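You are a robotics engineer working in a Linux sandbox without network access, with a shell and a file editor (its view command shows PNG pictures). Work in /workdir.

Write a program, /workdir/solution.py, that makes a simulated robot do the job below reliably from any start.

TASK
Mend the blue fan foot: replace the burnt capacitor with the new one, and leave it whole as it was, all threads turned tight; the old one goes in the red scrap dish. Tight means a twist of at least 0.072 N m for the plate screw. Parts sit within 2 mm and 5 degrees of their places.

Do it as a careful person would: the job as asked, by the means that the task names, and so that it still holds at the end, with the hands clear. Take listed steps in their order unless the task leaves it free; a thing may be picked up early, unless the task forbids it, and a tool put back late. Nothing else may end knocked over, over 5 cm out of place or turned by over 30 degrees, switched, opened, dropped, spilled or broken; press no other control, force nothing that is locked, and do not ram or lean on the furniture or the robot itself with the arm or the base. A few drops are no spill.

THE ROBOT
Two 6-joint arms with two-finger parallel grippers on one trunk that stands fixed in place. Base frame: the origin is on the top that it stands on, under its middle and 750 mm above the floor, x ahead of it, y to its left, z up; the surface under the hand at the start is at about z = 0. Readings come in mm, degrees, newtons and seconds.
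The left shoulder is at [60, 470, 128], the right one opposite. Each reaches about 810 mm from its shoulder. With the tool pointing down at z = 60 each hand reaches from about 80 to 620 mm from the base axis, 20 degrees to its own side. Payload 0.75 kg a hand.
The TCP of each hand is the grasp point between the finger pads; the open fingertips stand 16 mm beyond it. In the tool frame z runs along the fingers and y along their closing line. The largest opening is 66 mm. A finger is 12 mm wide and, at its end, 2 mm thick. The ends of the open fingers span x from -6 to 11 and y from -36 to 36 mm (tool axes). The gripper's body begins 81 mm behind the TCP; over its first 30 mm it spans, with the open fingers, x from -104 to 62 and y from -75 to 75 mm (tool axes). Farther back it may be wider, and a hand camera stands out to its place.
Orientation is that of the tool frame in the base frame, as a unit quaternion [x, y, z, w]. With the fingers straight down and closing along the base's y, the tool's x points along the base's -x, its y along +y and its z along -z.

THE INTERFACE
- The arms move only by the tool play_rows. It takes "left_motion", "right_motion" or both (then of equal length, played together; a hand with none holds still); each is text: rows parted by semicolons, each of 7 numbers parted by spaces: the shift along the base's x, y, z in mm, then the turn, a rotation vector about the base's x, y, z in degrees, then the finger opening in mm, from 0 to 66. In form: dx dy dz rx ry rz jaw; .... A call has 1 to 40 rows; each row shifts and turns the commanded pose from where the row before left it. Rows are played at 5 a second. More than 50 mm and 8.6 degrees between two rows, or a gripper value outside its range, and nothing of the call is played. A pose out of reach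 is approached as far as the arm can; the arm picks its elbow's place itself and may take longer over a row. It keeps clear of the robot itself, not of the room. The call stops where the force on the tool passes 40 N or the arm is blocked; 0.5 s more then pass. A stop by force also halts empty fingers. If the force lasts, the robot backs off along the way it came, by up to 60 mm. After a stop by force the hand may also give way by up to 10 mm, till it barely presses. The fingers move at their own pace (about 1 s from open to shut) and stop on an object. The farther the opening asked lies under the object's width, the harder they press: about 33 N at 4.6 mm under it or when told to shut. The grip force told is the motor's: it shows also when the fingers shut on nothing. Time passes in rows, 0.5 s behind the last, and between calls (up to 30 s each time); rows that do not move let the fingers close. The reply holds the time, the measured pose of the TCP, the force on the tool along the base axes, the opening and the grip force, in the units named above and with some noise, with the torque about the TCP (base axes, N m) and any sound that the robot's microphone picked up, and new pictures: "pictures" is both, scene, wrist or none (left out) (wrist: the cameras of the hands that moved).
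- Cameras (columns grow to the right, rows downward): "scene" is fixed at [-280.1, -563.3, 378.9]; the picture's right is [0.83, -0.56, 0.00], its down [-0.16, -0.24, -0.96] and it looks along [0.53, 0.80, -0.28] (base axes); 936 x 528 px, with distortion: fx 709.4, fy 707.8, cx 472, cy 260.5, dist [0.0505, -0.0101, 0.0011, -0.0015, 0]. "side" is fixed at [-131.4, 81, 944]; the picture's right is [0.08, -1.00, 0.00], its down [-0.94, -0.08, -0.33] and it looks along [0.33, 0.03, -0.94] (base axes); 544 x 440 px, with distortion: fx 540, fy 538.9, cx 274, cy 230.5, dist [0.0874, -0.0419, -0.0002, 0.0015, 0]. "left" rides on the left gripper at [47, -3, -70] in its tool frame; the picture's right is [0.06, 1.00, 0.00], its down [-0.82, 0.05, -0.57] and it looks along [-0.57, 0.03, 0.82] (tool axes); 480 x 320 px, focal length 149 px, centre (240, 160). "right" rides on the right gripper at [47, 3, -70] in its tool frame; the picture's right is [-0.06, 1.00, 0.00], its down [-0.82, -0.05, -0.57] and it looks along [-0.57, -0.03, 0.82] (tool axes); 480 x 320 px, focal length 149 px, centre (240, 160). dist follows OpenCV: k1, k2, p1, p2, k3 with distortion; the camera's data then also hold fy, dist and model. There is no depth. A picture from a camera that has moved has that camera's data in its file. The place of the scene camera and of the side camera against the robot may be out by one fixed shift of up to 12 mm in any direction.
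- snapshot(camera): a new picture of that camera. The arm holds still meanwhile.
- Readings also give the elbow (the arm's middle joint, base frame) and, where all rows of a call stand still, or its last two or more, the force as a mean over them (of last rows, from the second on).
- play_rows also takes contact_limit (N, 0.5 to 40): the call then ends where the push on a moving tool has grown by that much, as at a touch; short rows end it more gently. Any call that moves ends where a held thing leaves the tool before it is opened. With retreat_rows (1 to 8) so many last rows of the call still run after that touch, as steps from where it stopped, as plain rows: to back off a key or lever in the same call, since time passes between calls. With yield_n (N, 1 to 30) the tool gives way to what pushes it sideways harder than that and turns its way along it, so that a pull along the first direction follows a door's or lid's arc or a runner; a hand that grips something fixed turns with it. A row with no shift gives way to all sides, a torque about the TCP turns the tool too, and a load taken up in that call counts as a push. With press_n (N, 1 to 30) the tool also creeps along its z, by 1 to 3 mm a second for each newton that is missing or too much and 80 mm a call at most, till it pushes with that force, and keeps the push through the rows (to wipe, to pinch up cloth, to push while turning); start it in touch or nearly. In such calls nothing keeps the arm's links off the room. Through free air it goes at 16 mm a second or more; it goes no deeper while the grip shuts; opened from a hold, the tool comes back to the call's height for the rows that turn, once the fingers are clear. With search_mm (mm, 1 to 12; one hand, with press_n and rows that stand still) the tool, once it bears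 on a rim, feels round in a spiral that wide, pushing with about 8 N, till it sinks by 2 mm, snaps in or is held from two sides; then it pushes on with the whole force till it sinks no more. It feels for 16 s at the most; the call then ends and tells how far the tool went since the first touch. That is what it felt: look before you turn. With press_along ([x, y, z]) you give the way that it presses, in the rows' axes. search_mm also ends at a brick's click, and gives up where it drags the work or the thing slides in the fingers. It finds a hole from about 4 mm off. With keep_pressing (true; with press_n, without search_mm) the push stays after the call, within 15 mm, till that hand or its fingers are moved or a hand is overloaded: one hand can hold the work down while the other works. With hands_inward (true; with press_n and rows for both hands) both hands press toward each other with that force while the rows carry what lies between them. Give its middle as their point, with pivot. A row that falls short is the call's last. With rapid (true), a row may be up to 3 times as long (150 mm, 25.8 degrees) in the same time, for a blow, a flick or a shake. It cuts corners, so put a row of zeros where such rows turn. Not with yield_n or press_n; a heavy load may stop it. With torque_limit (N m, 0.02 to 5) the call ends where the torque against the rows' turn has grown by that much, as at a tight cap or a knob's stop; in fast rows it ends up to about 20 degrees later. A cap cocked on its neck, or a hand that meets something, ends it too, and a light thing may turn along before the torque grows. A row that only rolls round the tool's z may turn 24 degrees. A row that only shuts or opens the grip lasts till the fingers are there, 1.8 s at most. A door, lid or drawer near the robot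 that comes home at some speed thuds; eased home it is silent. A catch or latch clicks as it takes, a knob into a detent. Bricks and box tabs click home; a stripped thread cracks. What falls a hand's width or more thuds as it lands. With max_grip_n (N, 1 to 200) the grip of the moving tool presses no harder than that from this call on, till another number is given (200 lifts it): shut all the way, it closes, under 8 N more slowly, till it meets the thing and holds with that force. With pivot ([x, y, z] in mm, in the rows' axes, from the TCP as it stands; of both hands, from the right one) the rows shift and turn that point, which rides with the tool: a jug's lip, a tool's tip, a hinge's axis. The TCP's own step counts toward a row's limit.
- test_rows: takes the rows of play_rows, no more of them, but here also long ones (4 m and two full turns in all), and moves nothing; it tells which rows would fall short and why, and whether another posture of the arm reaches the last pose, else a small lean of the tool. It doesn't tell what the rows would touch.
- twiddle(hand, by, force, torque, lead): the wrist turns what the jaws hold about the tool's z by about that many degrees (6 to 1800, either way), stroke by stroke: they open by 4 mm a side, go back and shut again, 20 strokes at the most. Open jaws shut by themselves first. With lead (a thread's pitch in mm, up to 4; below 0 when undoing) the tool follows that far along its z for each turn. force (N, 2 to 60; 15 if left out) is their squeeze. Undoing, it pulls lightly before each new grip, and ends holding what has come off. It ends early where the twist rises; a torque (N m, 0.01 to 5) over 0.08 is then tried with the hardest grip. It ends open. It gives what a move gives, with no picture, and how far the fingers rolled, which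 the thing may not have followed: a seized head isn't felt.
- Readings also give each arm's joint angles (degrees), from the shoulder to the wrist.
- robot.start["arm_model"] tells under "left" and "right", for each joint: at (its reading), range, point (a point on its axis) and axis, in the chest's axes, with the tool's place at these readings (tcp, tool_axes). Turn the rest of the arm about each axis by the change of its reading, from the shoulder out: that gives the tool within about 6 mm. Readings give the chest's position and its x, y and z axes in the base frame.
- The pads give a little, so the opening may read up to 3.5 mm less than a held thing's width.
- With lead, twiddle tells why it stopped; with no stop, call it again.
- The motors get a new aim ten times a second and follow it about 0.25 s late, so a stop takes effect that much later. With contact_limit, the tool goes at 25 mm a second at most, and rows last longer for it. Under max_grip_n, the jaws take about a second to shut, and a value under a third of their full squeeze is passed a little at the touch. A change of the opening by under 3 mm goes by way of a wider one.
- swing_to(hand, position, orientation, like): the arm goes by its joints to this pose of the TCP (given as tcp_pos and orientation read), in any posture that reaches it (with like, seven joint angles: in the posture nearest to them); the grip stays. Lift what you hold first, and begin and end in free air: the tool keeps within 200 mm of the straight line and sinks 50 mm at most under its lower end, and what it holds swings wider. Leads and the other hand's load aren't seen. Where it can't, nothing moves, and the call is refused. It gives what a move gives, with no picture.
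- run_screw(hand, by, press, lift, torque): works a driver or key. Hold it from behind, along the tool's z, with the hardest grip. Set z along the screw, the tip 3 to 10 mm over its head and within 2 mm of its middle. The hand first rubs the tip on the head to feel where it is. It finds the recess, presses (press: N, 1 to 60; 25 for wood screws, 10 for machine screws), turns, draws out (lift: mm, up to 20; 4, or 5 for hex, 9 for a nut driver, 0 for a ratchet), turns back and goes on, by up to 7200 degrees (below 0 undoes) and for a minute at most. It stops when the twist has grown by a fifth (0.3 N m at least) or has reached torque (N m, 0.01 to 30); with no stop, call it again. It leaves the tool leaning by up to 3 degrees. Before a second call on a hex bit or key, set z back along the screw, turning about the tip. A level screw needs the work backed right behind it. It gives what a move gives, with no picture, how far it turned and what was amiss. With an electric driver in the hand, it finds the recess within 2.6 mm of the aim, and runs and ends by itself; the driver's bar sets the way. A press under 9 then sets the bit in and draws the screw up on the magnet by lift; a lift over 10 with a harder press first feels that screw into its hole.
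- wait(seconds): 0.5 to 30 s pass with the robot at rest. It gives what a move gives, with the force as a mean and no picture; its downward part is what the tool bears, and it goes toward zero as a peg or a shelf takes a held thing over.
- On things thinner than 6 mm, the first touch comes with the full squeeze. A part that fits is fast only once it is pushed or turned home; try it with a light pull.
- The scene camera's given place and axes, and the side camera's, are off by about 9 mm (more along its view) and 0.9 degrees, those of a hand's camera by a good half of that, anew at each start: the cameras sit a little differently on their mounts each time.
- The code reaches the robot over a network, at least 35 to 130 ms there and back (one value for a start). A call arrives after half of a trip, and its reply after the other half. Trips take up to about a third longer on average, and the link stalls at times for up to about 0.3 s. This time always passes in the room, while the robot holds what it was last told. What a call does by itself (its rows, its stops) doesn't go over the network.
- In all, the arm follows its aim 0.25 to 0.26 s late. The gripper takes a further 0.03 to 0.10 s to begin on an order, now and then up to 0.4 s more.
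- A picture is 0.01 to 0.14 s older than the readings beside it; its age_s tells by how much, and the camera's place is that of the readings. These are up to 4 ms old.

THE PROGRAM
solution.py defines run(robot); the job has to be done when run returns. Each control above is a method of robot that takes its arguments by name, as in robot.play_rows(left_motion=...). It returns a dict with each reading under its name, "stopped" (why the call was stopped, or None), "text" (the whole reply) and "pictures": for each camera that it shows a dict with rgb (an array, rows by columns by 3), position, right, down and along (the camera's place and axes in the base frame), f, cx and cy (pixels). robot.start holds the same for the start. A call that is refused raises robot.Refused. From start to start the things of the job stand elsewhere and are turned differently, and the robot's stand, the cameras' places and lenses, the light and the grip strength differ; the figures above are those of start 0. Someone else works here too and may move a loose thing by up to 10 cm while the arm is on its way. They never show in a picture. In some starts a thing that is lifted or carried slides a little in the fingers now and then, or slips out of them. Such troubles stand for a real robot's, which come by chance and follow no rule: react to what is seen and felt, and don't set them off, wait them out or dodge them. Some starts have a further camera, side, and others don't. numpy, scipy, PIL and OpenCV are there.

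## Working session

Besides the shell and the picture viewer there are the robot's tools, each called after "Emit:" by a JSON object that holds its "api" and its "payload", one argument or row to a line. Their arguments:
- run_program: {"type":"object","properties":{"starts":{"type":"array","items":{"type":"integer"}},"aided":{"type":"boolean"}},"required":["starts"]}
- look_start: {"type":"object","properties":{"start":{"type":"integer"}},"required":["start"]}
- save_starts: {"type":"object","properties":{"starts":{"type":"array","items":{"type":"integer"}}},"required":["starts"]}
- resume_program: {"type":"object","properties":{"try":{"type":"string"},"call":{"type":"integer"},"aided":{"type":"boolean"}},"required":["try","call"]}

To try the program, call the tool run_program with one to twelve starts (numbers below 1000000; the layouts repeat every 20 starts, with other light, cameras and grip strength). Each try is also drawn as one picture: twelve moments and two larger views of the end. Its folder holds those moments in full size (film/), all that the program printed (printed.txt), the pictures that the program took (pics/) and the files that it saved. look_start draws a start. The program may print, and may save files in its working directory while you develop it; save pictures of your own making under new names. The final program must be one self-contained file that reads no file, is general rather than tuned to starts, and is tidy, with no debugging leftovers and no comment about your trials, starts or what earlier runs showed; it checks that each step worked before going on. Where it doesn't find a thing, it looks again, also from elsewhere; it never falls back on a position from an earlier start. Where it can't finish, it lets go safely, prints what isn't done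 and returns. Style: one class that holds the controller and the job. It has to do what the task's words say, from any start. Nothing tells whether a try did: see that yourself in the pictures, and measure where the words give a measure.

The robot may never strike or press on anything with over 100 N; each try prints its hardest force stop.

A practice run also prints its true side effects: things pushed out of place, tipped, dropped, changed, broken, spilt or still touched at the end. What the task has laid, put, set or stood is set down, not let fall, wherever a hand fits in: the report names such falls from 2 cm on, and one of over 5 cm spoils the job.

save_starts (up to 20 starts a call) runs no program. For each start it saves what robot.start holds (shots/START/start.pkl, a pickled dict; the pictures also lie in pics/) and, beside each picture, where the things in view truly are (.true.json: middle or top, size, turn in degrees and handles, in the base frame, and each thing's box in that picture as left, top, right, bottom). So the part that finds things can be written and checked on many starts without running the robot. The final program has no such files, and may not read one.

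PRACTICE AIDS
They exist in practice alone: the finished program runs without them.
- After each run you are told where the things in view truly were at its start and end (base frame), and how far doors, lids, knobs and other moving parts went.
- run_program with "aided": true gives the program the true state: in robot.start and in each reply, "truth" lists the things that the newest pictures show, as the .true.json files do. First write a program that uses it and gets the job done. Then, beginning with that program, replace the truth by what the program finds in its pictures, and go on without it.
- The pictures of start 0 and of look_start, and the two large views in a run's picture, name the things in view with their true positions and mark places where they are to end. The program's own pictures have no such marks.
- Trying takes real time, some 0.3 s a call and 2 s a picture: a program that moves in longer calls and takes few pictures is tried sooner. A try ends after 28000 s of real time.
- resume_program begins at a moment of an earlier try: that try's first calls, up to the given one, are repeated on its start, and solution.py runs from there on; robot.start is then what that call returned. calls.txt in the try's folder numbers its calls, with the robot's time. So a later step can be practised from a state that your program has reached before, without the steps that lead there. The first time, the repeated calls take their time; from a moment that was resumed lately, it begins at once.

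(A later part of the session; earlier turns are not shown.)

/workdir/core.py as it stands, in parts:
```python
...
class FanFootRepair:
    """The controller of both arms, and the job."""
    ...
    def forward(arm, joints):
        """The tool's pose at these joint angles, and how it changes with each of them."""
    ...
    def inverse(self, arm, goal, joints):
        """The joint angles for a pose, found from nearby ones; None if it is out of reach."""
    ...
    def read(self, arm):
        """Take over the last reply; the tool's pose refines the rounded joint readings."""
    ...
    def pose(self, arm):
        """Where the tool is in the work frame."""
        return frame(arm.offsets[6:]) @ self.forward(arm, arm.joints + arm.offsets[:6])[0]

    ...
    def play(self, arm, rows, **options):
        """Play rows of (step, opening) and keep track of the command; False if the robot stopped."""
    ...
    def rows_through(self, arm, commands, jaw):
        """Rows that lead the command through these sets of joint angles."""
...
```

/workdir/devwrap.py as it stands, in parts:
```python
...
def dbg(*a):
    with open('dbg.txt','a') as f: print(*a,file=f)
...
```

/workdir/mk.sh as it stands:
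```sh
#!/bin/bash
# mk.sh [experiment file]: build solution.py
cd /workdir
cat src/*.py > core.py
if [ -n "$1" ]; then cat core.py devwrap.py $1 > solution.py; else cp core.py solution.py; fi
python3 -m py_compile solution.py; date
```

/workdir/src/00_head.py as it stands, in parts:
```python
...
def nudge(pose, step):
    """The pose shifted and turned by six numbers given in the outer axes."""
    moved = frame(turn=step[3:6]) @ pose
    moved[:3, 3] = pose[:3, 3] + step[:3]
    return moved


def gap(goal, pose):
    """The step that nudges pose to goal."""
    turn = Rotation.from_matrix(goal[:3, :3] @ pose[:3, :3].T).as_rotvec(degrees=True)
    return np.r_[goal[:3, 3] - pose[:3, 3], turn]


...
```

Emit:
{"api": "run_program", "payload": {
  "starts": [0,4],
  "aided": true
}}

```text
start 0: the program ran to its end; ended at 76 s after 67 calls; force stops 0; side effects: none; picture: runs/010_start0/film.png
truly, at the start (base frame, mm): bottom plate middle [185.0, 30.0, 55.0], turned -90.0 degrees; new capacitor middle [141.0, -163.0, 21.0], turned 171.0 degrees; plate screw middle [130.0, 85.0, 47.0], turned -90.0 degrees; plate screw middle [240.0, 85.0, 47.0], turned -90.0 degrees; plate screw middle [130.0, -25.0, 47.0], turned -90.0 degrees; plate screw middle [240.0, -25.0, 47.0], turned -90.0 degrees; red scrap dish top [255.0, 215.0, 12.0], turned -90.0 degrees; cross screwdriver middle [255.0, -175.0, 112.0], turned 173.0 degrees; blue fan foot middle [185.0, 30.0, 30.0], turned -90.0 degrees; fan foot leaflet middle [462.0, 77.0, 133.0], turned -86.0 degrees; repair tray middle [185.0, 30.0, 42.0], turned -90.0 degrees; red scrap dish middle [255.0, 215.0, 17.0], turned -90.0 degrees
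truly, at the end (base frame, mm): bottom plate middle [185.0, 30.0, 55.0], turned -90.0 degrees; new capacitor middle [141.0, -163.0, 21.0], turned 171.0 degrees; plate screw middle [130.0, 85.0, 47.0], turned -90.0 degrees; plate screw middle [240.0, 85.0, 47.0], turned -90.0 degrees; plate screw middle [130.0, -25.0, 47.0], turned -90.0 degrees; plate screw middle [240.0, -25.0, 47.0], turned -90.0 degrees; red scrap dish top [255.0, 215.0, 12.0], turned -90.0 degrees; repair tray middle [185.0, 30.0, 42.0], turned -90.0 degrees; blue fan foot middle [185.0, 30.0, 30.0], turned -90.0 degrees; cross screwdriver middle [255.0, -175.0, 112.0], turned 173.0 degrees; fan foot leaflet middle [462.0, 77.0, 133.0], turned -86.0 degrees; red scrap dish middle [255.0, 215.0, 17.0], turned -90.0 degrees

start 4: the program ran to its end; ended at 76 s after 67 calls; force stops 0; side effects: none; picture: runs/010_start4/film.png
truly, at the start (base frame, mm): bottom plate middle [185.0, 30.0, 55.0], turned -90.0 degrees; new capacitor middle [141.0, -118.0, 21.0], turned -107.0 degrees; red scrap dish top [255.0, 215.0, 12.0], turned -90.0 degrees; blue work shorts middle [390.0, -455.0, 29.0], its own corners (two of the hem, then the upper outer ends) [[356.0, -501.0, 2.0], [452.0, -490.0, 1.0], [458.0, -496.0, 35.0], [391.0, -542.0, 1.0]], the middle of its top edge [479.0, -444.0, 55.0], 24% lying open; cross screwdriver middle [257.0, -175.0, 112.0], turned 176.0 degrees; red scrap dish middle [255.0, 215.0, 17.0], turned -90.0 degrees; fan foot leaflet middle [440.0, 93.0, 133.0], turned -94.0 degrees
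truly, at the end (base frame, mm): bottom plate middle [185.0, 30.0, 55.0], turned -90.0 degrees; new capacitor middle [141.0, -118.0, 21.0], turned -107.0 degrees; plate screw middle [240.0, 85.0, 47.0], turned -90.0 degrees; plate screw middle [130.0, -25.0, 47.0], turned -90.0 degrees; plate screw middle [240.0, -25.0, 47.0], turned -90.0 degrees; red scrap dish top [255.0, 215.0, 12.0], turned -90.0 degrees; repair tray middle [185.0, 30.0, 42.0], turned -90.0 degrees; blue fan foot middle [185.0, 30.0, 30.0], turned -90.0 degrees; cross screwdriver middle [257.0, -175.0, 112.0], turned 176.0 degrees; fan foot leaflet middle [440.0, 93.0, 133.0], turned -94.0 degrees; red scrap dish middle [255.0, 215.0, 17.0], turned -90.0 degrees
```

```bash
cd /workdir && cat runs/010_start0/dbg.txt; head -24 runs/010_start4/dbg.txt
```

```text
#7 look right 0.93 [-0.36  0.31  0.15 -0.28 -0.31  0.10]
#9 look right 0.88 [-0.24  0.30  0.10 -0.15  0.12  0.11]
#11 look right 0.96 [-1.55 -1.35  0.05  0.01 -0.29 -0.05]
#13 look right 0.94 [-0.02 -0.07  0.05 -0.03 -0.05 -0.06]
[  -0.12    0.00    0.07    1.45    1.66   -4.16 -176.24  -32.37   -0.08] [ 46.01   3.42 -69.86]
zero 0.8 [-0.01 -0.02 -0.01 -0.00  0.01 -0.00] [ 0.48 -0.09 -0.21 -1.47 -1.24  1.25]
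zero 0.8 [ 0.00 -0.00 -0.02  0.00 -0.00  0.00] [ 0.48 -0.08 -0.20 -1.47 -1.23  1.25]
zero 0.8 [-0.01  0.02 -0.05 -0.00  0.03 -0.00] [ 0.48 -0.10 -0.14 -1.47 -1.26  1.26]
tiny 0.8 [ 0.00  0.01 -0.01  0.00 -0.01  0.00] [ 0.48 -0.11 -0.13 -1.47 -1.25  1.25]
tiny 0.8 [-0.00 -0.01  0.00 -0.02 -0.02  0.00] [ 0.48 -0.10 -0.14 -1.45 -1.23  1.25]
tiny 0.8 [ 0.00  0.00 -0.06  0.03  0.01  0.02] [ 0.48 -0.10 -0.08 -1.48 -1.24  1.23]
tiny 0.8 [-0.01 -0.01 -0.01 -0.00  0.00 -0.00] [ 0.49 -0.09 -0.07 -1.48 -1.24  1.23]
tiny 0.8 [-0.01 -0.00 -0.02  0.02 -0.00 -0.00] [ 0.50 -0.09 -0.06 -1.50 -1.24  1.24]
tiny 0.8 [-0.01 -0.01 -0.01 -0.00  0.00 -0.00] [ 0.51 -0.08 -0.05 -1.50 -1.24  1.24]
tiny4 1.4 [ 0.00  0.02 -0.05  0.00  0.03  0.00] [ 0.50 -0.10 -0.00 -1.50 -1.27  1.24]
tiny4 1.5 [-0.01 -0.01 -0.00  0.01 -0.03 -0.00] [ 0.52 -0.09  0.00 -1.51 -1.24  1.24]
tiny4 1.5 [-0.01  0.00 -0.02 -0.00 -0.01 -0.00] [ 0.52 -0.09  0.02 -1.51 -1.23  1.24]
tiny4 1.4 [ 0.00 -0.01 -0.00 -0.00  0.00 -0.00] [ 0.52 -0.08  0.02 -1.51 -1.24  1.24]
tiny4 1.4 [-0.01  0.00 -0.02 -0.00 -0.01 -0.00] [ 0.53 -0.08  0.04 -1.51 -1.23  1.24]
tiny4 1.4 [0.00 0.00 0.00 0.00 0.00 0.00] [ 0.53 -0.08  0.04 -1.51 -1.23  1.24]
pm.5 1.0 [-0.01  0.01 -0.04 -0.00  0.04 -0.00] [ 0.53 -0.09  0.09 -1.50 -1.27  1.25]
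pm.5 1.0 [-0.00 -0.01 -0.00  0.01  0.00  0.03] [ 0.54 -0.08  0.09 -1.51 -1.27  1.22]
pm.5 1.0 [-0.01  0.00 -0.02 -0.00 -0.01 -0.00] [ 0.54 -0.08  0.11 -1.51 -1.26  1.22]
pm.5 1.0 [ 0.02 -0.01  0.02 -0.01 -0.01  0.01] [ 0.52 -0.07  0.09 -1.50 -1.25  1.21]
pm.5 1.1 [-0.01  0.03 -0.05 -0.00  0.04 -0.00] [ 0.53 -0.10  0.14 -1.50 -1.29  1.22]
pm.5 1.0 [-0.00 -0.02  0.01 -0.00  0.01 -0.00] [ 0.53 -0.08  0.13 -1.50 -1.30  1.22]
rpm.2 0.9 [ 0.00  0.01 -0.01  0.00 -0.08  0.00] [ 0.53 -0.09  0.14 -1.50 -1.22  1.22]
rpm.2 1.0 [-0.00  0.00  0.02 -0.00  0.00 -0.00] [ 0.53 -0.09  0.12 -1.50 -1.23  1.22]
rpm.2 1.0 [ 0.00 -0.00 -0.02  0.00 -0.00  0.00] [ 0.53 -0.09  0.14 -1.50 -1.22  1.22]
rpm.2 1.0 [-0.00 -0.01  0.01 -0.00  0.01 -0.00] [ 0.53 -0.08  0.12 -1.50 -1.23  1.22]
rpm.2 1.0 [-0.01  0.00 -0.00 -0.00 -0.00 -0.00] [ 0.54 -0.08  0.13 -1.50 -1.23  1.22]
rpm.2 1.1 [0.00 0.00 0.00 0.00 0.00 0.00] [ 0.54 -0.08  0.13 -1.50 -1.23  1.22]
x.3 0.8 [0.00 0.00 0.00 0.00 0.00 0.00] [ 0.51 -0.06  0.10 -1.49 -1.22  1.19]
x.3 0.8 [-0.01 -0.02  0.02 -0.00  0.02 -0.00] [ 0.48 -0.03  0.04 -1.49 -1.22  1.15]
x.3 0.8 [0.00 0.00 0.00 0.00 0.00 0.00] [ 0.45 -0.01  0.00 -1.49 -1.21  1.12]
x.3 0.8 [-0.01  0.01 -0.01  0.02 -0.01 -0.00] [ 0.42  0.01 -0.02 -1.51 -1.19  1.09]
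x.3 0.8 [-0.01 -0.01  0.01  0.01  0.11 -0.00] [ 0.40  0.03 -0.06 -1.52 -1.29  1.06]
x.3 0.8 [-0.02 -0.01 -0.01  0.03  0.06 -0.10] [ 0.38  0.06 -0.09 -1.54 -1.34  1.13]
x.3 0.8 [ 0.01  0.00 -0.03 -0.03  0.00  0.00] [ 0.34  0.08 -0.10 -1.51 -1.33  1.09]
x.3 0.8 [-0.01  0.01 -0.02 -0.00 -0.01 -0.00] [ 0.32  0.09 -0.12 -1.51 -1.30  1.06]
x.3 0.8 [-0.08  0.02 -0.03 -0.02  0.04 -0.09] [ 0.36  0.09 -0.12 -1.49 -1.33  1.11]
x.3 0.8 [-0.03 -0.01 -0.00  0.01  0.01 -0.01] [ 0.36  0.13 -0.15 -1.50 -1.32  1.09]
rz.1 0.8 [-0.01  0.00 -0.02 -0.00 -0.01 -0.00] [ 0.37  0.12 -0.13 -1.49 -1.32  0.99]
rz.1 0.8 [-0.01 -0.00 -0.02  0.01 -0.04 -0.00] [ 0.37  0.12 -0.11 -1.50 -1.29  0.89]
rz.1 0.8 [-0.01  0.00 -0.00 -0.00 -0.00 -0.00] [ 0.38  0.12 -0.10 -1.49 -1.29  0.79]
rz.1 0.8 [ 0.01 -0.02 -0.00  0.02 -0.06 -0.06] [ 0.36  0.13 -0.09 -1.50 -1.23  0.75]
rz.1 0.7 [0.00 0.00 0.00 0.00 0.00 0.00] [ 0.36  0.13 -0.09 -1.50 -1.24  0.65]
rz.1 0.8 [-0.02  0.00 -0.03  0.08  0.01 -0.51] [ 0.38  0.12 -0.05 -1.57 -1.26  1.05]
rz.1 0.8 [0.00 0.00 0.00 0.00 0.00 0.00] [ 0.38  0.12 -0.05 -1.56 -1.27  0.95]
rz.1 0.9 [-0.01  0.02 -0.04 -0.00  0.03 -0.00] [ 0.39  0.09 -0.00 -1.56 -1.30  0.85]
rz.1 0.7 [0.00 0.00 0.00 0.00 0.00 0.00] [ 0.39  0.09  0.00 -1.55 -1.31  0.75]
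rz.1 0.8 [-0.01  0.00 -0.00 -0.00 -0.00 -0.00] [ 0.39  0.08  0.01 -1.54 -1.31  0.64]
wait [-0.02 -0.01 -0.01  0.02  0.00 -0.01]
wait [-0.02 -0.01  0.01  0.01 -0.03 -0.01]
wait [0.00 0.00 0.00 0.00 0.00 0.00]
wait [-0.01  0.01 -0.02 -0.00 -0.01 -0.00]
wait [-0.04 -0.03  0.03 -0.02  0.03 -0.01]
#7 look right 0.89 [ 1.31  0.01  0.19 -0.10  0.25 -0.07]
#9 look right 0.84 [ 0.27  0.88  0.20 -0.54 -0.03  0.10]
#11 look right 0.89 [-1.32 -0.19  0.50 -0.06 -0.33 -0.06]
#13 look right 0.89 [ 0.19 -0.07  0.02  0.17  0.08 -0.08]
[  -0.91    0.11    0.13    3.02    0.68   -0.50 -181.96  -33.37   -0.54] [ 53.21   7.14 -74.87]
zero 0.8 [ 0.01 -0.01  0.02  0.00  0.01  0.00] [ 0.40 -0.79 -0.30 -0.37  0.43  0.64]
zero 0.8 [ 0.00 -0.02  0.03 -0.00 -0.04  0.00] [ 0.40 -0.77 -0.33 -0.36  0.47  0.64]
zero 0.8 [ 0.01 -0.02  0.04 -0.01 -0.01  0.07] [ 0.39 -0.75 -0.37 -0.36  0.47  0.57]
tiny 0.8 [ 0.00 -0.01 -0.00 -0.00  0.00 -0.00] [ 0.39 -0.74 -0.36 -0.36  0.47  0.57]
tiny 0.8 [ 0.01 -0.01  0.02  0.00  0.01  0.00] [ 0.39 -0.73 -0.38 -0.36  0.46  0.57]
tiny 0.8 [0.00 0.00 0.00 0.00 0.00 0.00] [ 0.39 -0.73 -0.38 -0.36  0.46  0.57]
tiny 0.7 [ 0.01 -0.02  0.01  0.00  0.02  0.00] [ 0.38 -0.71 -0.40 -0.36  0.44  0.57]
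tiny 0.8 [ 0.00 -0.02  0.03 -0.00 -0.04  0.00] [ 0.38 -0.69 -0.43 -0.36  0.47  0.57]
tiny 0.8 [0.00 0.00 0.00 0.00 0.00 0.00] [ 0.38 -0.69 -0.43 -0.36  0.47  0.57]
tiny4 1.4 [ 0.01 -0.03  0.03  0.00 -0.00  0.00] [ 0.37 -0.65 -0.47 -0.36  0.48  0.56]
tiny4 1.4 [ 0.02 -0.04  0.05  0.01  0.04  0.01] [ 0.36 -0.61 -0.51 -0.37  0.44  0.56]
tiny4 1.4 [ 0.00 -0.01 -0.00 -0.00  0.00 -0.00] [ 0.36 -0.60 -0.51 -0.37  0.43  0.56]
tiny4 1.4 [ 0.01 -0.01  0.00  0.00  0.01  0.00] [ 0.35 -0.59 -0.51 -0.37  0.42  0.55]
tiny4 1.4 [ 0.01 -0.03  0.05 -0.02 -0.03  0.00] [ 0.34 -0.56 -0.56 -0.35  0.45  0.55]
tiny4 1.4 [ 0.01 -0.03  0.02  0.00 -0.01  0.00] [ 0.33 -0.53 -0.58 -0.35  0.46  0.55]
pm.5 0.9 [ 0.00 -0.01 -0.00 -0.00  0.00 -0.00] [ 0.33 -0.52 -0.58 -0.35  0.46  0.55]
pm.5 1.0 [-0.01 -0.01  0.02  0.02 -0.03 -0.00] [ 0.33 -0.51 -0.60 -0.37  0.48  0.55]
pm.5 1.0 [-0.00 -0.01  0.01 -0.00  0.01 -0.00] [ 0.34 -0.51 -0.61 -0.37  0.47  0.55]
pm.5 1.0 [ 0.00 -0.01 -0.00 -0.00  0.00 -0.00] [ 0.34 -0.50 -0.61 -0.37  0.47  0.55]
```

```bash
cd /workdir && cat > e.py <<'E'
RESUME=('010_start0',15)
def main(d):
    a=d.right
    P=d.forward(a,a.joints)[0]; P[2,3]+=6
    d.reply=d.robot.swing_to(hand='right',position=P[:3,3].tolist(),orientation=Rotation.from_matrix(P[:3,:3]).as_quat().tolist(),like=d.reply['right_joint angles']); d.read(a); a.command=P
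    q0=d.inverse(a,P,a.joints); E=np.eye(6)
    def go(tag,dqs):
        d.play(a,d.rows_through(a,[q0+x for x in dqs],66)); dbg(tag,d.reply['t'],a.joints-q0,gap(d.forward(a,a.joints)[0],P)[:3])
    A=np.array([0.6,1.1,-0.8,0,0,0])
    def dg(n,h): return [A*s*(-1)**i for i,s in enumerate(np.linspace(1,0.3,n)) for _ in range(h)]+[0*A]
    go('dg',dg(10,2))
    for k in range(1,13): go('pitch %.2f'%(k*.06),[E[4]*k*.06])
    go('back',[E[4]*-2,0*A])
    for j in (0,1,2):
        for s in (1,-1):
            go('j%d %+d'%(j,s),[E[j]*s*0.2]); go('   back',[0*A])
    for n,h in ((10,2),(16,1)):
        for s in (1,-1,1,-1):
            go('dg%d %+d'%(n,s),[A*s*2]*3+dg(n,h))
    go('still',[0*A]*30)
E
./mk.sh e.py
```

```text
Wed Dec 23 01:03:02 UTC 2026
```

Emit:
{"api": "resume_program", "payload": {
  "try": "010_start0",
  "call": 15
}}

```text
start 0: the program ran to its end; ended at 99 s after 36 calls; force stops 0; side effects: none; picture: runs/011_start0/film.png
truly, at the start (base frame, mm): bottom plate middle [185.0, 30.0, 55.0], turned -90.0 degrees; new capacitor middle [141.0, -163.0, 21.0], turned 171.0 degrees; plate screw middle [130.0, 85.0, 47.0], turned -90.0 degrees; plate screw middle [240.0, 85.0, 47.0], turned -90.0 degrees; plate screw middle [130.0, -25.0, 47.0], turned -90.0 degrees; plate screw middle [240.0, -25.0, 47.0], turned -90.0 degrees; red scrap dish top [255.0, 215.0, 12.0], turned -90.0 degrees; cross screwdriver middle [255.0, -175.0, 112.0], turned 173.0 degrees; blue fan foot middle [185.0, 30.0, 30.0], turned -90.0 degrees; fan foot leaflet middle [462.0, 77.0, 133.0], turned -86.0 degrees; repair tray middle [185.0, 30.0, 42.0], turned -90.0 degrees; red scrap dish middle [255.0, 215.0, 17.0], turned -90.0 degrees
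truly, at the end (base frame, mm): bottom plate middle [185.0, 30.0, 55.0], turned -90.0 degrees; new capacitor middle [141.0, -163.0, 21.0], turned 171.0 degrees; plate screw middle [130.0, 85.0, 47.0], turned -90.0 degrees; plate screw middle [240.0, 85.0, 47.0], turned -90.0 degrees; plate screw middle [130.0, -25.0, 47.0], turned -90.0 degrees; plate screw middle [240.0, -25.0, 47.0], turned -90.0 degrees; red scrap dish top [255.0, 215.0, 12.0], turned -90.0 degrees; repair tray middle [185.0, 30.0, 42.0], turned -90.0 degrees; blue fan foot middle [185.0, 30.0, 30.0], turned -90.0 degrees; cross screwdriver middle [255.0, -175.0, 112.0], turned 173.0 degrees; fan foot leaflet middle [462.0, 77.0, 133.0], turned -86.0 degrees; red scrap dish middle [255.0, 215.0, 17.0], turned -90.0 degrees
```

```bash
cd /workdir && cat runs/011_start0/dbg.txt
```

```text
dg 32.2 [ 0.04  1.20  0.32 -0.14  0.01  0.04] [ -0.60  -2.04 -11.73]
pitch 0.06 33.0 [ 0.05  1.20  0.36 -0.16 -0.07  0.05] [ -0.59  -1.92 -11.93]
pitch 0.12 33.7 [ 0.05  1.20  0.36 -0.16 -0.07  0.05] [ -0.59  -1.92 -11.93]
pitch 0.18 34.5 [ 0.04  1.19  0.40 -0.16 -0.09  0.05] [ -0.59  -2.03 -12.01]
pitch 0.24 35.3 [ 0.09  1.17  0.50 -0.14 -0.18  0.06] [ -1.08  -2.03 -12.41]
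pitch 0.30 36.1 [ 0.08  1.16  0.46 -0.05  0.30  0.05] [ -1.79  -3.34 -12.12]
pitch 0.36 36.9 [ 0.09  1.16  0.46 -0.04  0.31  0.05] [ -1.89  -3.34 -12.12]
pitch 0.42 37.7 [ 0.08  1.14  0.47 -0.05  0.32  0.05] [ -1.88  -3.43 -12.02]
pitch 0.48 38.5 [ 0.08  1.13  0.51 -0.05  0.28  0.05] [ -1.89  -3.45 -12.12]
pitch 0.54 39.3 [ 0.07  1.12  0.52 -0.05  0.29  0.05] [ -1.79  -3.55 -12.03]
pitch 0.60 40.1 [0.05 1.12 0.52 0.01 0.29 0.04] [ -1.80  -3.54 -12.03]
pitch 0.66 40.9 [0.05 1.12 0.52 0.01 0.29 0.04] [ -1.80  -3.54 -12.03]
pitch 0.72 41.7 [0.05 1.11 0.53 0.00 0.30 0.03] [ -1.80  -3.64 -12.03]
back 42.8 [ 0.04  1.13  0.41  0.02  0.17 -0.06] [ -1.49  -2.71 -11.63]
j0 +1 43.6 [ 0.05  1.16  0.36  0.02  0.22 -0.06] [ -1.50  -2.64 -11.62]
   back 44.4 [ 0.04  1.14  0.38  0.04  0.19 -0.06] [ -1.49  -2.62 -11.51]
j0 -1 45.2 [-0.02  1.13  0.39  0.06  0.13 -0.24] [ -1.08  -2.62 -11.52]
   back 46.1 [-0.02  1.13  0.39  0.06  0.13 -0.25] [ -0.98  -2.62 -11.52]
j1 +1 46.8 [-0.05  1.14  0.39  0.06 -0.09 -0.23] [ -0.48  -2.01 -11.61]
   back 47.7 [-0.06  1.13  0.40  0.06 -0.08 -0.23] [ -0.48  -2.11 -11.61]
j1 -1 48.5 [-0.02  1.12  0.37  0.05  0.31 -0.22] [ -1.18  -3.13 -11.32]
   back 49.3 [-0.03  1.11  0.38  0.07  0.14 -0.22] [ -0.98  -2.62 -11.33]
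j2 +1 50.1 [-0.04  1.12  0.59  0.08 -0.18 -0.23] [ -0.88  -2.51 -12.42]
   back 50.9 [-0.03  1.11  0.60  0.06 -0.05 -0.22] [ -1.07  -3.01 -12.43]
j2 -1 51.7 [-0.06  1.11  0.51  0.09  0.25 -0.23] [ -1.18  -3.60 -11.93]
   back 52.5 [-0.04  1.11  0.49  0.08 -0.07 -0.23] [ -0.87  -2.41 -11.82]
dg10 +1 57.9 [ 0.09  1.15  0.50 -0.15  0.30 -0.03] [ -1.59  -3.60 -12.21]
dg10 -1 63.3 [ 0.18  1.07  0.80 -0.04 -0.00  0.03] [ -2.78  -3.51 -13.10]
dg10 +1 68.7 [ 0.13  1.04  0.56 -0.16  0.29  0.02] [ -2.00  -3.62 -11.61]
dg10 -1 74.1 [-0.03  1.15  0.48 -0.03 -0.09 -0.05] [ -0.59  -2.43 -12.12]
dg16 +1 78.7 [ 0.26  1.33  0.54 -0.22  0.23 -0.05] [ -2.77  -3.19 -13.91]
dg16 -1 83.3 [-0.25  0.91  0.68  0.00  0.09 -0.08] [  0.50  -4.44 -11.10]
dg16 +1 87.9 [ 0.09  1.42  0.65 -0.18  0.02 -0.03] [ -1.50  -3.53 -15.23]
dg16 -1 92.5 [-0.15  0.76  0.56 -0.15 -0.03 -0.03] [ 0.61 -3.33 -9.31]
still 99.2 [-0.13  0.77  0.60 -0.14 -0.02 -0.02] [ 0.33 -3.42 -9.50]
```

```bash
cd /workdir && cat > e.py <<'E'
RESUME=('010_start0',15)
def main(d):
    a=d.right
    P=d.forward(a,a.joints)[0]; P[2,3]+=6
    d.reply=d.robot.swing_to(hand='right',position=P[:3,3].tolist(),orientation=Rotation.from_matrix(P[:3,:3]).as_quat().tolist(),like=d.reply['right_joint angles']); d.read(a); a.command=P
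    q0=d.inverse(a,P,a.joints); E=np.eye(6); w=[0]
    def go(tag,dqs):
        c=[]
        for x in dqs: w[0]=1.5-w[0]; c.append(q0+x+E[5]*w[0])
        d.play(a,d.rows_through(a,c,66)); dbg(tag,d.reply['t'],w[0],a.joints-q0,gap(d.forward(a,a.joints)[0],P)[:3])
    A=np.array([0.6,1.1,-0.8,0,0,0])
    def dg(n,h): return [A*s*(-1)**i for i,s in enumerate(np.linspace(1,0.3,n)) for _ in range(h)]+[0*A]
    go('dg',dg(10,2))
    for k in range(1,13): go('pitch %.2f'%(k*.06),[E[4]*k*.06])
    go('back',[E[4]*-2,0*A])
    for j in (1,2):
        for s in (1,-1):
            go('j%d %+d'%(j,s),[E[j]*s*0.2]); go('   back',[0*A])
    for n,h in ((10,2),):
        for s in (1,-1,1,-1):
            go('dg%d %+d'%(n,s),[A*s*2]*3+dg(n,h))
    go('still',[0*A]*30)
E
./mk.sh e.py
```

```text
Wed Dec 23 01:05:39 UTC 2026
```

Emit:
{"api": "resume_program", "payload": {
  "try": "010_start0",
  "call": 15
}}

```text
start 0: the program ran to its end; ended at 78 s after 28 calls; force stops 0; side effects: none; picture: runs/012_start0/film.png
truly, at the start (base frame, mm): bottom plate middle [185.0, 30.0, 55.0], turned -90.0 degrees; new capacitor middle [141.0, -163.0, 21.0], turned 171.0 degrees; plate screw middle [130.0, 85.0, 47.0], turned -90.0 degrees; plate screw middle [240.0, 85.0, 47.0], turned -90.0 degrees; plate screw middle [130.0, -25.0, 47.0], turned -90.0 degrees; plate screw middle [240.0, -25.0, 47.0], turned -90.0 degrees; red scrap dish top [255.0, 215.0, 12.0], turned -90.0 degrees; cross screwdriver middle [255.0, -175.0, 112.0], turned 173.0 degrees; blue fan foot middle [185.0, 30.0, 30.0], turned -90.0 degrees; fan foot leaflet middle [462.0, 77.0, 133.0], turned -86.0 degrees; repair tray middle [185.0, 30.0, 42.0], turned -90.0 degrees; red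 scrap dish middle [255.0, 215.0, 17.0], turned -90.0 degrees
truly, at the end (base frame, mm): bottom plate middle [185.0, 30.0, 55.0], turned -90.0 degrees; new capacitor middle [141.0, -163.0, 21.0], turned 171.0 degrees; plate screw middle [130.0, 85.0, 47.0], turned -90.0 degrees; plate screw middle [240.0, 85.0, 47.0], turned -90.0 degrees; plate screw middle [130.0, -25.0, 47.0], turned -90.0 degrees; plate screw middle [240.0, -25.0, 47.0], turned -90.0 degrees; red scrap dish top [255.0, 215.0, 12.0], turned -90.0 degrees; repair tray middle [185.0, 30.0, 42.0], turned -90.0 degrees; blue fan foot middle [185.0, 30.0, 30.0], turned -90.0 degrees; cross screwdriver middle [255.0, -175.0, 112.0], turned 173.0 degrees; fan foot leaflet middle [462.0, 77.0, 133.0], turned -86.0 degrees; red scrap dish middle [255.0, 215.0, 17.0], turned -90.0 degrees
```

```bash
cd /workdir && cat runs/012_start0/dbg.txt
```

```text
dg 32.2 1.5 [-0.01  1.24  0.63 -0.19 -0.04  1.21] [ -0.52  -3.43 -13.61]
pitch 0.06 33.0 0.0 [-0.01  1.23  0.62 -0.16  0.06  0.34] [ -0.71  -3.73 -13.51]
pitch 0.12 33.7 1.5 [-0.02  1.22  0.63 -0.16 -0.11  1.07] [ -0.50  -3.23 -13.52]
pitch 0.18 34.5 0.0 [ 0.01  1.23  0.63 -0.18  0.24  0.41] [ -1.09  -4.28 -13.51]
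pitch 0.24 35.4 1.5 [ 0.01  1.22  0.65 -0.16  0.06  1.21] [ -0.89  -3.78 -13.52]
pitch 0.30 36.4 0.0 [ 0.02  1.20  0.64 -0.19  0.35  0.66] [ -1.27  -4.67 -13.32]
pitch 0.36 37.2 1.5 [ 0.02  1.19  0.70 -0.20  0.31  1.34] [ -1.29  -4.79 -13.52]
pitch 0.42 38.0 0.0 [ 0.02  1.23  0.64 -0.13  0.38  0.56] [ -1.50  -4.73 -13.62]
pitch 0.48 38.8 1.5 [ 0.04  1.22  0.66 -0.17  0.48  1.22] [ -1.69  -5.11 -13.61]
pitch 0.54 39.5 0.0 [ 0.03  1.22  0.65 -0.15  0.29  0.35] [ -1.40  -4.43 -13.52]
pitch 0.60 40.4 1.5 [ 0.02  1.19  0.65 -0.18  0.58  1.34] [ -1.61  -5.44 -13.31]
pitch 0.66 41.2 0.0 [ 0.02  1.20  0.63 -0.18  0.72  0.41] [ -1.70  -5.81 -13.20]
pitch 0.72 42.3 1.5 [ 0.02  1.19  0.51 -0.17  0.92  1.09] [ -1.81  -5.92 -12.61]
back 43.3 1.5 [-0.00  1.19  0.49 -0.05 -0.10  0.95] [ -0.70  -2.42 -12.50]
j1 +1 44.0 0.0 [ 0.00  1.19  0.49 -0.06 -0.18  0.03] [ -0.61  -2.13 -12.51]
   back 44.9 1.5 [ 0.01  1.17  0.50 -0.09 -0.08  1.02] [ -0.71  -2.52 -12.41]
j1 -1 45.7 0.0 [-0.01  1.18  0.48 -0.04 -0.22  0.14] [ -0.51  -2.02 -12.40]
   back 46.5 1.5 [-0.02  1.18  0.47 -0.04 -0.10  1.13] [ -0.59  -2.34 -12.31]
j2 +1 47.2 0.0 [ 0.00  1.14  0.65 -0.04 -0.29  0.31] [ -0.79  -2.44 -12.92]
   back 48.1 1.5 [ 0.00  1.17  0.66 -0.06 -0.14  0.95] [ -0.98  -3.03 -13.20]
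j2 -1 48.9 0.0 [-0.00  1.15  0.68 -0.03 -0.28  0.24] [ -0.88  -2.63 -13.12]
   back 49.6 1.5 [-0.02  1.15  0.67 -0.02 -0.04  0.82] [ -1.09  -3.42 -13.10]
dg10 +1 55.1 1.5 [-0.06  1.18  0.62  0.01  0.02  1.11] [ -0.80  -3.51 -13.11]
dg10 -1 60.5 1.5 [-0.01  1.00  0.78 -0.04 -0.06  0.95] [ -1.18  -3.72 -12.33]
dg10 +1 66.0 1.5 [-0.08  1.23  0.45 -0.02 -0.02  0.73] [ -0.30  -2.72 -12.62]
dg10 -1 71.4 1.5 [ 0.03  1.14  0.47 -0.15 -0.31  0.97] [ -0.39  -1.62 -12.01]
still 78.0 1.5 [ 0.02  1.11  0.47 -0.08  0.10  1.14] [ -0.99  -2.91 -11.72]
```

```bash
cd /workdir && cat > tmp/a1.py <<'E'
import pickle,sys,numpy as np,itertools
sys.path.insert(0,'/workdir')
from core import *
np.set_printoptions(precision=2, suppress=True, linewidth=220, floatmode='fixed')
D=[]
for run in ('011_start0','012_start0'):
    L=pickle.load(open(f'runs/{run}/log.pkl','rb'))
    class R: start=L[0]
    j=FanFootRepair(R)
    for r in L[2:-1]:
        arm=pickle.loads(r['state'])['right']; D.append((arm.command,arm.joints))
def score(f):
    X=[]
    for C,q in D:
        Cq=C.copy(); Cq[:3,:3]=f(Rotation.from_matrix(C[:3,:3])).as_matrix()
        X.append(j.inverse(arm,Cq,q)-q)
    return np.array(X).std(0)[3:]
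Q=lambda v,s:np.round(v/s)*s
res=[('none',0,score(lambda r:r))]
for s in (0.01,np.radians(0.5),2*np.pi/1024,np.radians(0.4),0.005):
    res.append(('rotvec',s,score(lambda r:Rotation.from_rotvec(Q(r.as_rotvec(),s)))))
    res.append(('quat',s,score(lambda r:Rotation.from_quat(Q(r.as_quat(),s)))))
    res.append(('mat',s,score(lambda r:Rotation.from_matrix(Q(r.as_matrix(),s)))))
    for e in ('xyz','zyx','zxy','yxz'): res.append((e,s,score(lambda r:Rotation.from_euler(e,Q(r.as_euler(e),s)))))
print(res[0])
for r in sorted(res,key=lambda r:r[2][1])[:6]: print(r)
E
python3 tmp/a1.py
```

```text
('none', 0, array([0.09, 0.18, 0.29]))
('mat', np.float64(0.006981317007977318), array([0.12, 0.16, 0.32]))
('xyz', 0.005, array([0.10, 0.17, 0.27]))
('mat', 0.005, array([0.11, 0.18, 0.28]))
('none', 0, array([0.09, 0.18, 0.29]))
('zyx', np.float64(0.006981317007977318), array([0.12, 0.18, 0.33]))
('zxy', np.float64(0.006981317007977318), array([0.12, 0.18, 0.32]))
```

```bash
cd /workdir && cat > e.py <<'E'
RESUME=('010_start0',15)
def main(d):
    a=d.right
    P=d.forward(a,a.joints)[0]; P[2,3]+=6
    d.reply=d.robot.swing_to(hand='right',position=P[:3,3].tolist(),orientation=Rotation.from_matrix(P[:3,:3]).as_quat().tolist(),like=d.reply['right_joint angles']); d.read(a); a.command=P
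    q0=d.inverse(a,P,a.joints); E=np.eye(6); J=d.forward(a,q0)[1]
    def go(tag,ps):
        rows=[];last=a.command[:3,3]-P[:3,3]
        for p in ps: rows.append((np.r_[p-last,0,0,0],66)); last=p
        d.play(a,rows); dbg(tag,d.reply['t'],a.joints-q0,gap(d.forward(a,a.joints)[0],P)[:3])
    A=(J@np.array([0.6,1.0,-1.0,0,0,0.6]))[:3]; dbg(A)
    def dg(n,h,a0,a1): return [A*s*(-1)**i for i,s in enumerate(np.linspace(a0,a1,n)) for _ in range(h)]+[0*A]
    for n,h,a0,a1 in ((10,2,1,0.2),(16,1,1.8,0.3),(10,1,1.8,0.3)):
        for s in (1,-1,1,-1):
            go('dg%d %d %+d'%(n,h,s),[np.array([5,5,10.])*s]*3+dg(n,h,a0,a1))
    for k in range(1,7): go('y',[p+[0,0.5*k,0] for p in dg(16,1,1.8,0.3)])
    go('still',[np.array([0,3.,0])]*30)
E
./mk.sh e.py
```

```text
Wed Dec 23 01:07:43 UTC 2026
```

Emit:
{"api": "resume_program", "payload": {
  "try": "010_start0",
  "call": 15
}}

```text
start 0: the program ran to its end; ended at 112 s after 20 calls; force stops 0; side effects: none; picture: runs/013_start0/film.png
truly, at the start (base frame, mm): bottom plate middle [185.0, 30.0, 55.0], turned -90.0 degrees; new capacitor middle [141.0, -163.0, 21.0], turned 171.0 degrees; plate screw middle [130.0, 85.0, 47.0], turned -90.0 degrees; plate screw middle [240.0, 85.0, 47.0], turned -90.0 degrees; plate screw middle [130.0, -25.0, 47.0], turned -90.0 degrees; plate screw middle [240.0, -25.0, 47.0], turned -90.0 degrees; red scrap dish top [255.0, 215.0, 12.0], turned -90.0 degrees; cross screwdriver middle [255.0, -175.0, 112.0], turned 173.0 degrees; blue fan foot middle [185.0, 30.0, 30.0], turned -90.0 degrees; fan foot leaflet middle [462.0, 77.0, 133.0], turned -86.0 degrees; repair tray middle [185.0, 30.0, 42.0], turned -90.0 degrees; red scrap dish middle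 [255.0, 215.0, 17.0], turned -90.0 degrees
truly, at the end (base frame, mm): bottom plate middle [185.0, 30.0, 55.0], turned -90.0 degrees; new capacitor middle [141.0, -163.0, 21.0], turned 171.0 degrees; plate screw middle [130.0, 85.0, 47.0], turned -90.0 degrees; plate screw middle [240.0, 85.0, 47.0], turned -90.0 degrees; plate screw middle [130.0, -25.0, 47.0], turned -90.0 degrees; plate screw middle [240.0, -25.0, 47.0], turned -90.0 degrees; red scrap dish top [255.0, 215.0, 12.0], turned -90.0 degrees; repair tray middle [185.0, 30.0, 42.0], turned -90.0 degrees; blue fan foot middle [185.0, 30.0, 30.0], turned -90.0 degrees; cross screwdriver middle [255.0, -175.0, 112.0], turned 173.0 degrees; fan foot leaflet middle [462.0, 77.0, 133.0], turned -86.0 degrees; red scrap dish middle [255.0, 215.0, 17.0], turned -90.0 degrees
```

```bash
cd /workdir && cat runs/013_start0/dbg.txt
```

```text
[-3.20  5.81 -3.23]
dg10 2 +1 32.8 [-0.03  1.34  0.48 -0.00  0.01 -0.08] [ -0.81  -2.81 -13.72]
dg10 2 -1 38.2 [ 0.06  0.98  0.66  0.01 -0.03 -0.05] [ -1.71  -3.03 -11.60]
dg10 2 +1 43.5 [ 0.04  1.24  0.50 -0.03  0.04 -0.03] [ -1.28  -2.82 -13.02]
dg10 2 -1 48.9 [-0.13  1.22  0.31 -0.03  0.12 -0.15] [  0.23  -2.70 -11.81]
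dg16 1 +1 53.6 [-0.09  1.41  0.34 -0.05  0.05 -0.05] [ -0.01  -2.65 -13.60]
dg16 1 -1 58.2 [ 0.10  1.08  0.39 -0.06 -0.10 -0.06] [ -1.28  -1.63 -11.11]
dg16 1 +1 62.8 [ 0.02  1.33  0.42 -0.05  0.13 -0.06] [ -1.09  -2.89 -13.32]
dg16 1 -1 67.4 [ 0.04  1.17  0.28 -0.03  0.02  0.06] [ -0.89  -1.74 -11.32]
dg10 1 +1 70.8 [ 0.11  1.60  0.26 -0.05 -0.00  0.06] [ -1.39  -1.61 -14.82]
dg10 1 -1 74.2 [ 0.04  1.32  0.40 -0.05  0.03  0.06] [ -1.08  -2.40 -13.12]
dg10 1 +1 77.6 [ 0.08  1.38  0.69 -0.06 -0.03 -0.07] [ -1.79  -3.42 -15.10]
dg10 1 -1 81.0 [ 0.09  1.45  0.35 -0.04 -0.01 -0.07] [ -1.39  -1.94 -14.02]
y 85.0 [ 0.02  1.50  0.56 -0.06 -0.01 -0.03] [ -1.19  -3.11 -15.42]
y 89.0 [ 0.10  1.63  0.48 -0.03  0.03  0.15] [ -1.80  -2.72 -16.12]
y 93.0 [ 0.16  1.67  0.07 -0.03  0.09  0.05] [ -1.69  -0.93 -14.41]
y 97.0 [ 0.07  1.87 -0.24 -0.03  0.11  0.04] [ -0.49  -0.04 -14.52]
y 101.0 [ 0.20  1.85 -0.40 -0.06  0.21  0.04] [ -1.28   0.78 -13.51]
y 105.0 [ 0.27  2.11 -0.56 -0.04  0.19  0.06] [ -1.68   1.67 -14.92]
still 111.6 [ 0.26  2.02 -0.44 -0.05  0.12  0.06] [ -1.69   1.37 -14.73]
```

```bash
cd /workdir && cat > e.py <<'E'
RESUME=('010_start0',15)
def main(d):
    a=d.right
    P=d.forward(a,a.joints)[0]; P[2,3]+=6
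    d.reply=d.robot.swing_to(hand='right',position=P[:3,3].tolist(),orientation=Rotation.from_matrix(P[:3,:3]).as_quat().tolist(),like=d.reply['right_joint angles']); d.read(a); a.command=P
    f=np.array([0.3,0.55,0.35,0,0,0]); b=np.array([0.5,0.5,0.5,0,0,0])
    def cyc(tag,shift,shape):
        c0=d.inverse(a,nudge(a.command,np.r_[shift,0,0,0]),a.joints); p0=d.pose(a)[:3,3]
        d.play(a,d.rows_through(a,[c0+x for x in shape],66)); dbg(tag,d.reply['t'],a.joints-c0,d.pose(a)[:3,3],d.pose(a)[:3,3]-p0-shift)
    S1=[-f-b,-f-b,f-b/2,f,f,f,0*f]
    S2=[-f-b,-f-b,f,f,0*f]
    rng=np.random.default_rng(0)
    for S,t in ((S1,'S1'),(S2,'S2')):
        for i in range(4): cyc(t,np.zeros(3),S)
        for i in range(8): cyc(t+'r',rng.normal(0,.7,3),S)
    cyc('still',np.zeros(3),[0*f]*30)
E
./mk.sh e.py
```

```text
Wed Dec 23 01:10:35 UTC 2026
```

Emit:
{"api": "resume_program", "payload": {
  "try": "010_start0",
  "call": 15
}}

```text
start 0: the program ran to its end; ended at 78 s after 26 calls; force stops 0; side effects: none; picture: runs/014_start0/film.png
truly, at the start (base frame, mm): bottom plate middle [185.0, 30.0, 55.0], turned -90.0 degrees; new capacitor middle [141.0, -163.0, 21.0], turned 171.0 degrees; plate screw middle [130.0, 85.0, 47.0], turned -90.0 degrees; plate screw middle [240.0, 85.0, 47.0], turned -90.0 degrees; plate screw middle [130.0, -25.0, 47.0], turned -90.0 degrees; plate screw middle [240.0, -25.0, 47.0], turned -90.0 degrees; red scrap dish top [255.0, 215.0, 12.0], turned -90.0 degrees; cross screwdriver middle [255.0, -175.0, 112.0], turned 173.0 degrees; blue fan foot middle [185.0, 30.0, 30.0], turned -90.0 degrees; fan foot leaflet middle [462.0, 77.0, 133.0], turned -86.0 degrees; repair tray middle [185.0, 30.0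, 42.0], turned -90.0 degrees; red scrap dish middle [255.0, 215.0, 17.0], turned -90.0 degrees
truly, at the end (base frame, mm): bottom plate middle [185.0, 30.0, 55.0], turned -90.0 degrees; new capacitor middle [141.0, -163.0, 21.0], turned 171.0 degrees; plate screw middle [130.0, 85.0, 47.0], turned -90.0 degrees; plate screw middle [240.0, 85.0, 47.0], turned -90.0 degrees; plate screw middle [130.0, -25.0, 47.0], turned -90.0 degrees; plate screw middle [240.0, -25.0, 47.0], turned -90.0 degrees; red scrap dish top [255.0, 215.0, 12.0], turned -90.0 degrees; repair tray middle [185.0, 30.0, 42.0], turned -90.0 degrees; blue fan foot middle [185.0, 30.0, 30.0], turned -90.0 degrees; cross screwdriver middle [255.0, -175.0, 112.0], turned 173.0 degrees; fan foot leaflet middle [462.0, 77.0, 133.0], turned -86.0 degrees; red scrap dish middle [255.0, 215.0, 17.0], turned -90.0 degrees
```

```bash
cd /workdir && cat runs/014_start0/dbg.txt
```

```text
S1 29.4 [-0.05  1.22  0.21 -0.05  0.08  0.03] [ 53.46 -58.83  95.23] [ 1.20  0.89 -4.17]
S1 31.4 [ 0.10  0.91  1.12 -0.18  0.04  0.14] [ 51.27 -62.29  93.28] [-2.18 -3.46 -1.95]
S1 33.4 [ 0.13  0.84  0.88 -0.08 -0.31  0.14] [ 51.58 -59.82  95.03] [0.31 2.47 1.75]
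S1 35.4 [ 0.06  1.16  0.56 -0.15 -0.22  0.05] [ 52.68 -59.14  93.93] [ 1.10  0.68 -1.09]
S1r 37.6 [-0.06  1.13  0.77 -0.06  0.00  0.07] [ 52.84 -61.14  93.59] [ 0.07 -1.91 -0.79]
S1r 39.6 [ 0.03  0.79  0.92 -0.09 -0.13  0.09] [ 52.26 -61.31  95.92] [-0.66  0.21  2.08]
S1r 41.6 [-0.07  1.03  0.77 -0.11 -0.30  0.04] [ 54.45 -59.90  94.13] [ 1.28  0.74 -1.30]
S1r 43.8 [-0.03  0.80  1.02 -0.03 -0.32 -0.10] [ 52.66 -61.04  94.84] [-0.90 -0.70  0.68]
S1r 45.8 [ 0.05  0.91  0.90  0.01 -0.10 -0.09] [ 50.17 -61.24  93.67] [-0.86 -0.05 -0.29]
S1r 47.8 [ 0.04  0.90  0.88  0.02 -0.09 -0.03] [ 49.78 -61.56  93.66] [0.12 0.07 0.21]
S1r 49.8 [ 0.13  1.14  0.35 -0.16  0.03 -0.04] [ 50.59 -58.95  94.23] [0.52 1.87 0.66]
S1r 51.8 [ 0.03  1.08  0.43 -0.02  0.00  0.08] [ 51.78 -59.75  94.54] [ 0.23 -0.33  0.06]
S2 53.4 [-0.06  1.06  0.14 -0.08  0.20 -0.11] [ 52.96 -59.41  96.23] [1.18 0.34 1.68]
S2 55.0 [ 0.01  1.24  0.35 -0.06  0.05 -0.13] [ 52.08 -59.73  93.64] [-0.88 -0.31 -2.59]
S2 56.6 [ 0.02  0.93  0.54 -0.07 -0.09 -0.04] [ 51.99 -59.92  95.31] [-0.09 -0.20  1.68]
S2 58.2 [-0.09  1.04  0.41 -0.06  0.21 -0.14] [ 52.66 -60.73  95.04] [ 0.67 -0.80 -0.27]
S2r 59.8 [ 0.03  0.98  0.62 -0.09 -0.10 -0.03] [ 52.48 -60.21  93.93] [-0.81  0.45 -0.59]
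S2r 61.4 [ 0.19  1.06  0.64 -0.18 -0.06  0.07] [ 50.79 -60.44  93.33] [-1.04  0.09 -0.76]
S2r 63.0 [ 0.02  1.09  0.44 -0.07  0.31  0.01] [ 50.88 -61.32  93.98] [ 0.80 -0.73  0.76]
S2r 64.7 [ 0.24  0.88  0.53 -0.26  0.22  0.26] [ 50.20 -60.73  95.53] [-1.06  0.44  1.30]
S2r 66.3 [ 0.10  1.20  0.44 -0.08 -0.09  0.20] [ 50.68 -59.77  93.84] [ 0.93  1.05 -2.24]
S2r 67.9 [ 0.08  1.30  0.49 -0.14 -0.16  0.17] [ 52.09 -60.81  93.84] [ 0.36 -0.16 -1.06]
S2r 69.5 [ 0.06  1.06  0.48 -0.06  0.11  0.14] [ 52.66 -60.91  96.04] [-0.37 -0.65  2.02]
S2r 71.2 [ 0.07  1.10  0.40 -0.17 -0.17  0.11] [ 53.17 -58.65  97.51] [0.72 1.23 0.09]
still 77.8 [ 0.06  1.08  0.52 -0.14 -0.19  0.11] [ 52.97 -59.12  97.03] [-0.20 -0.47 -0.48]
```

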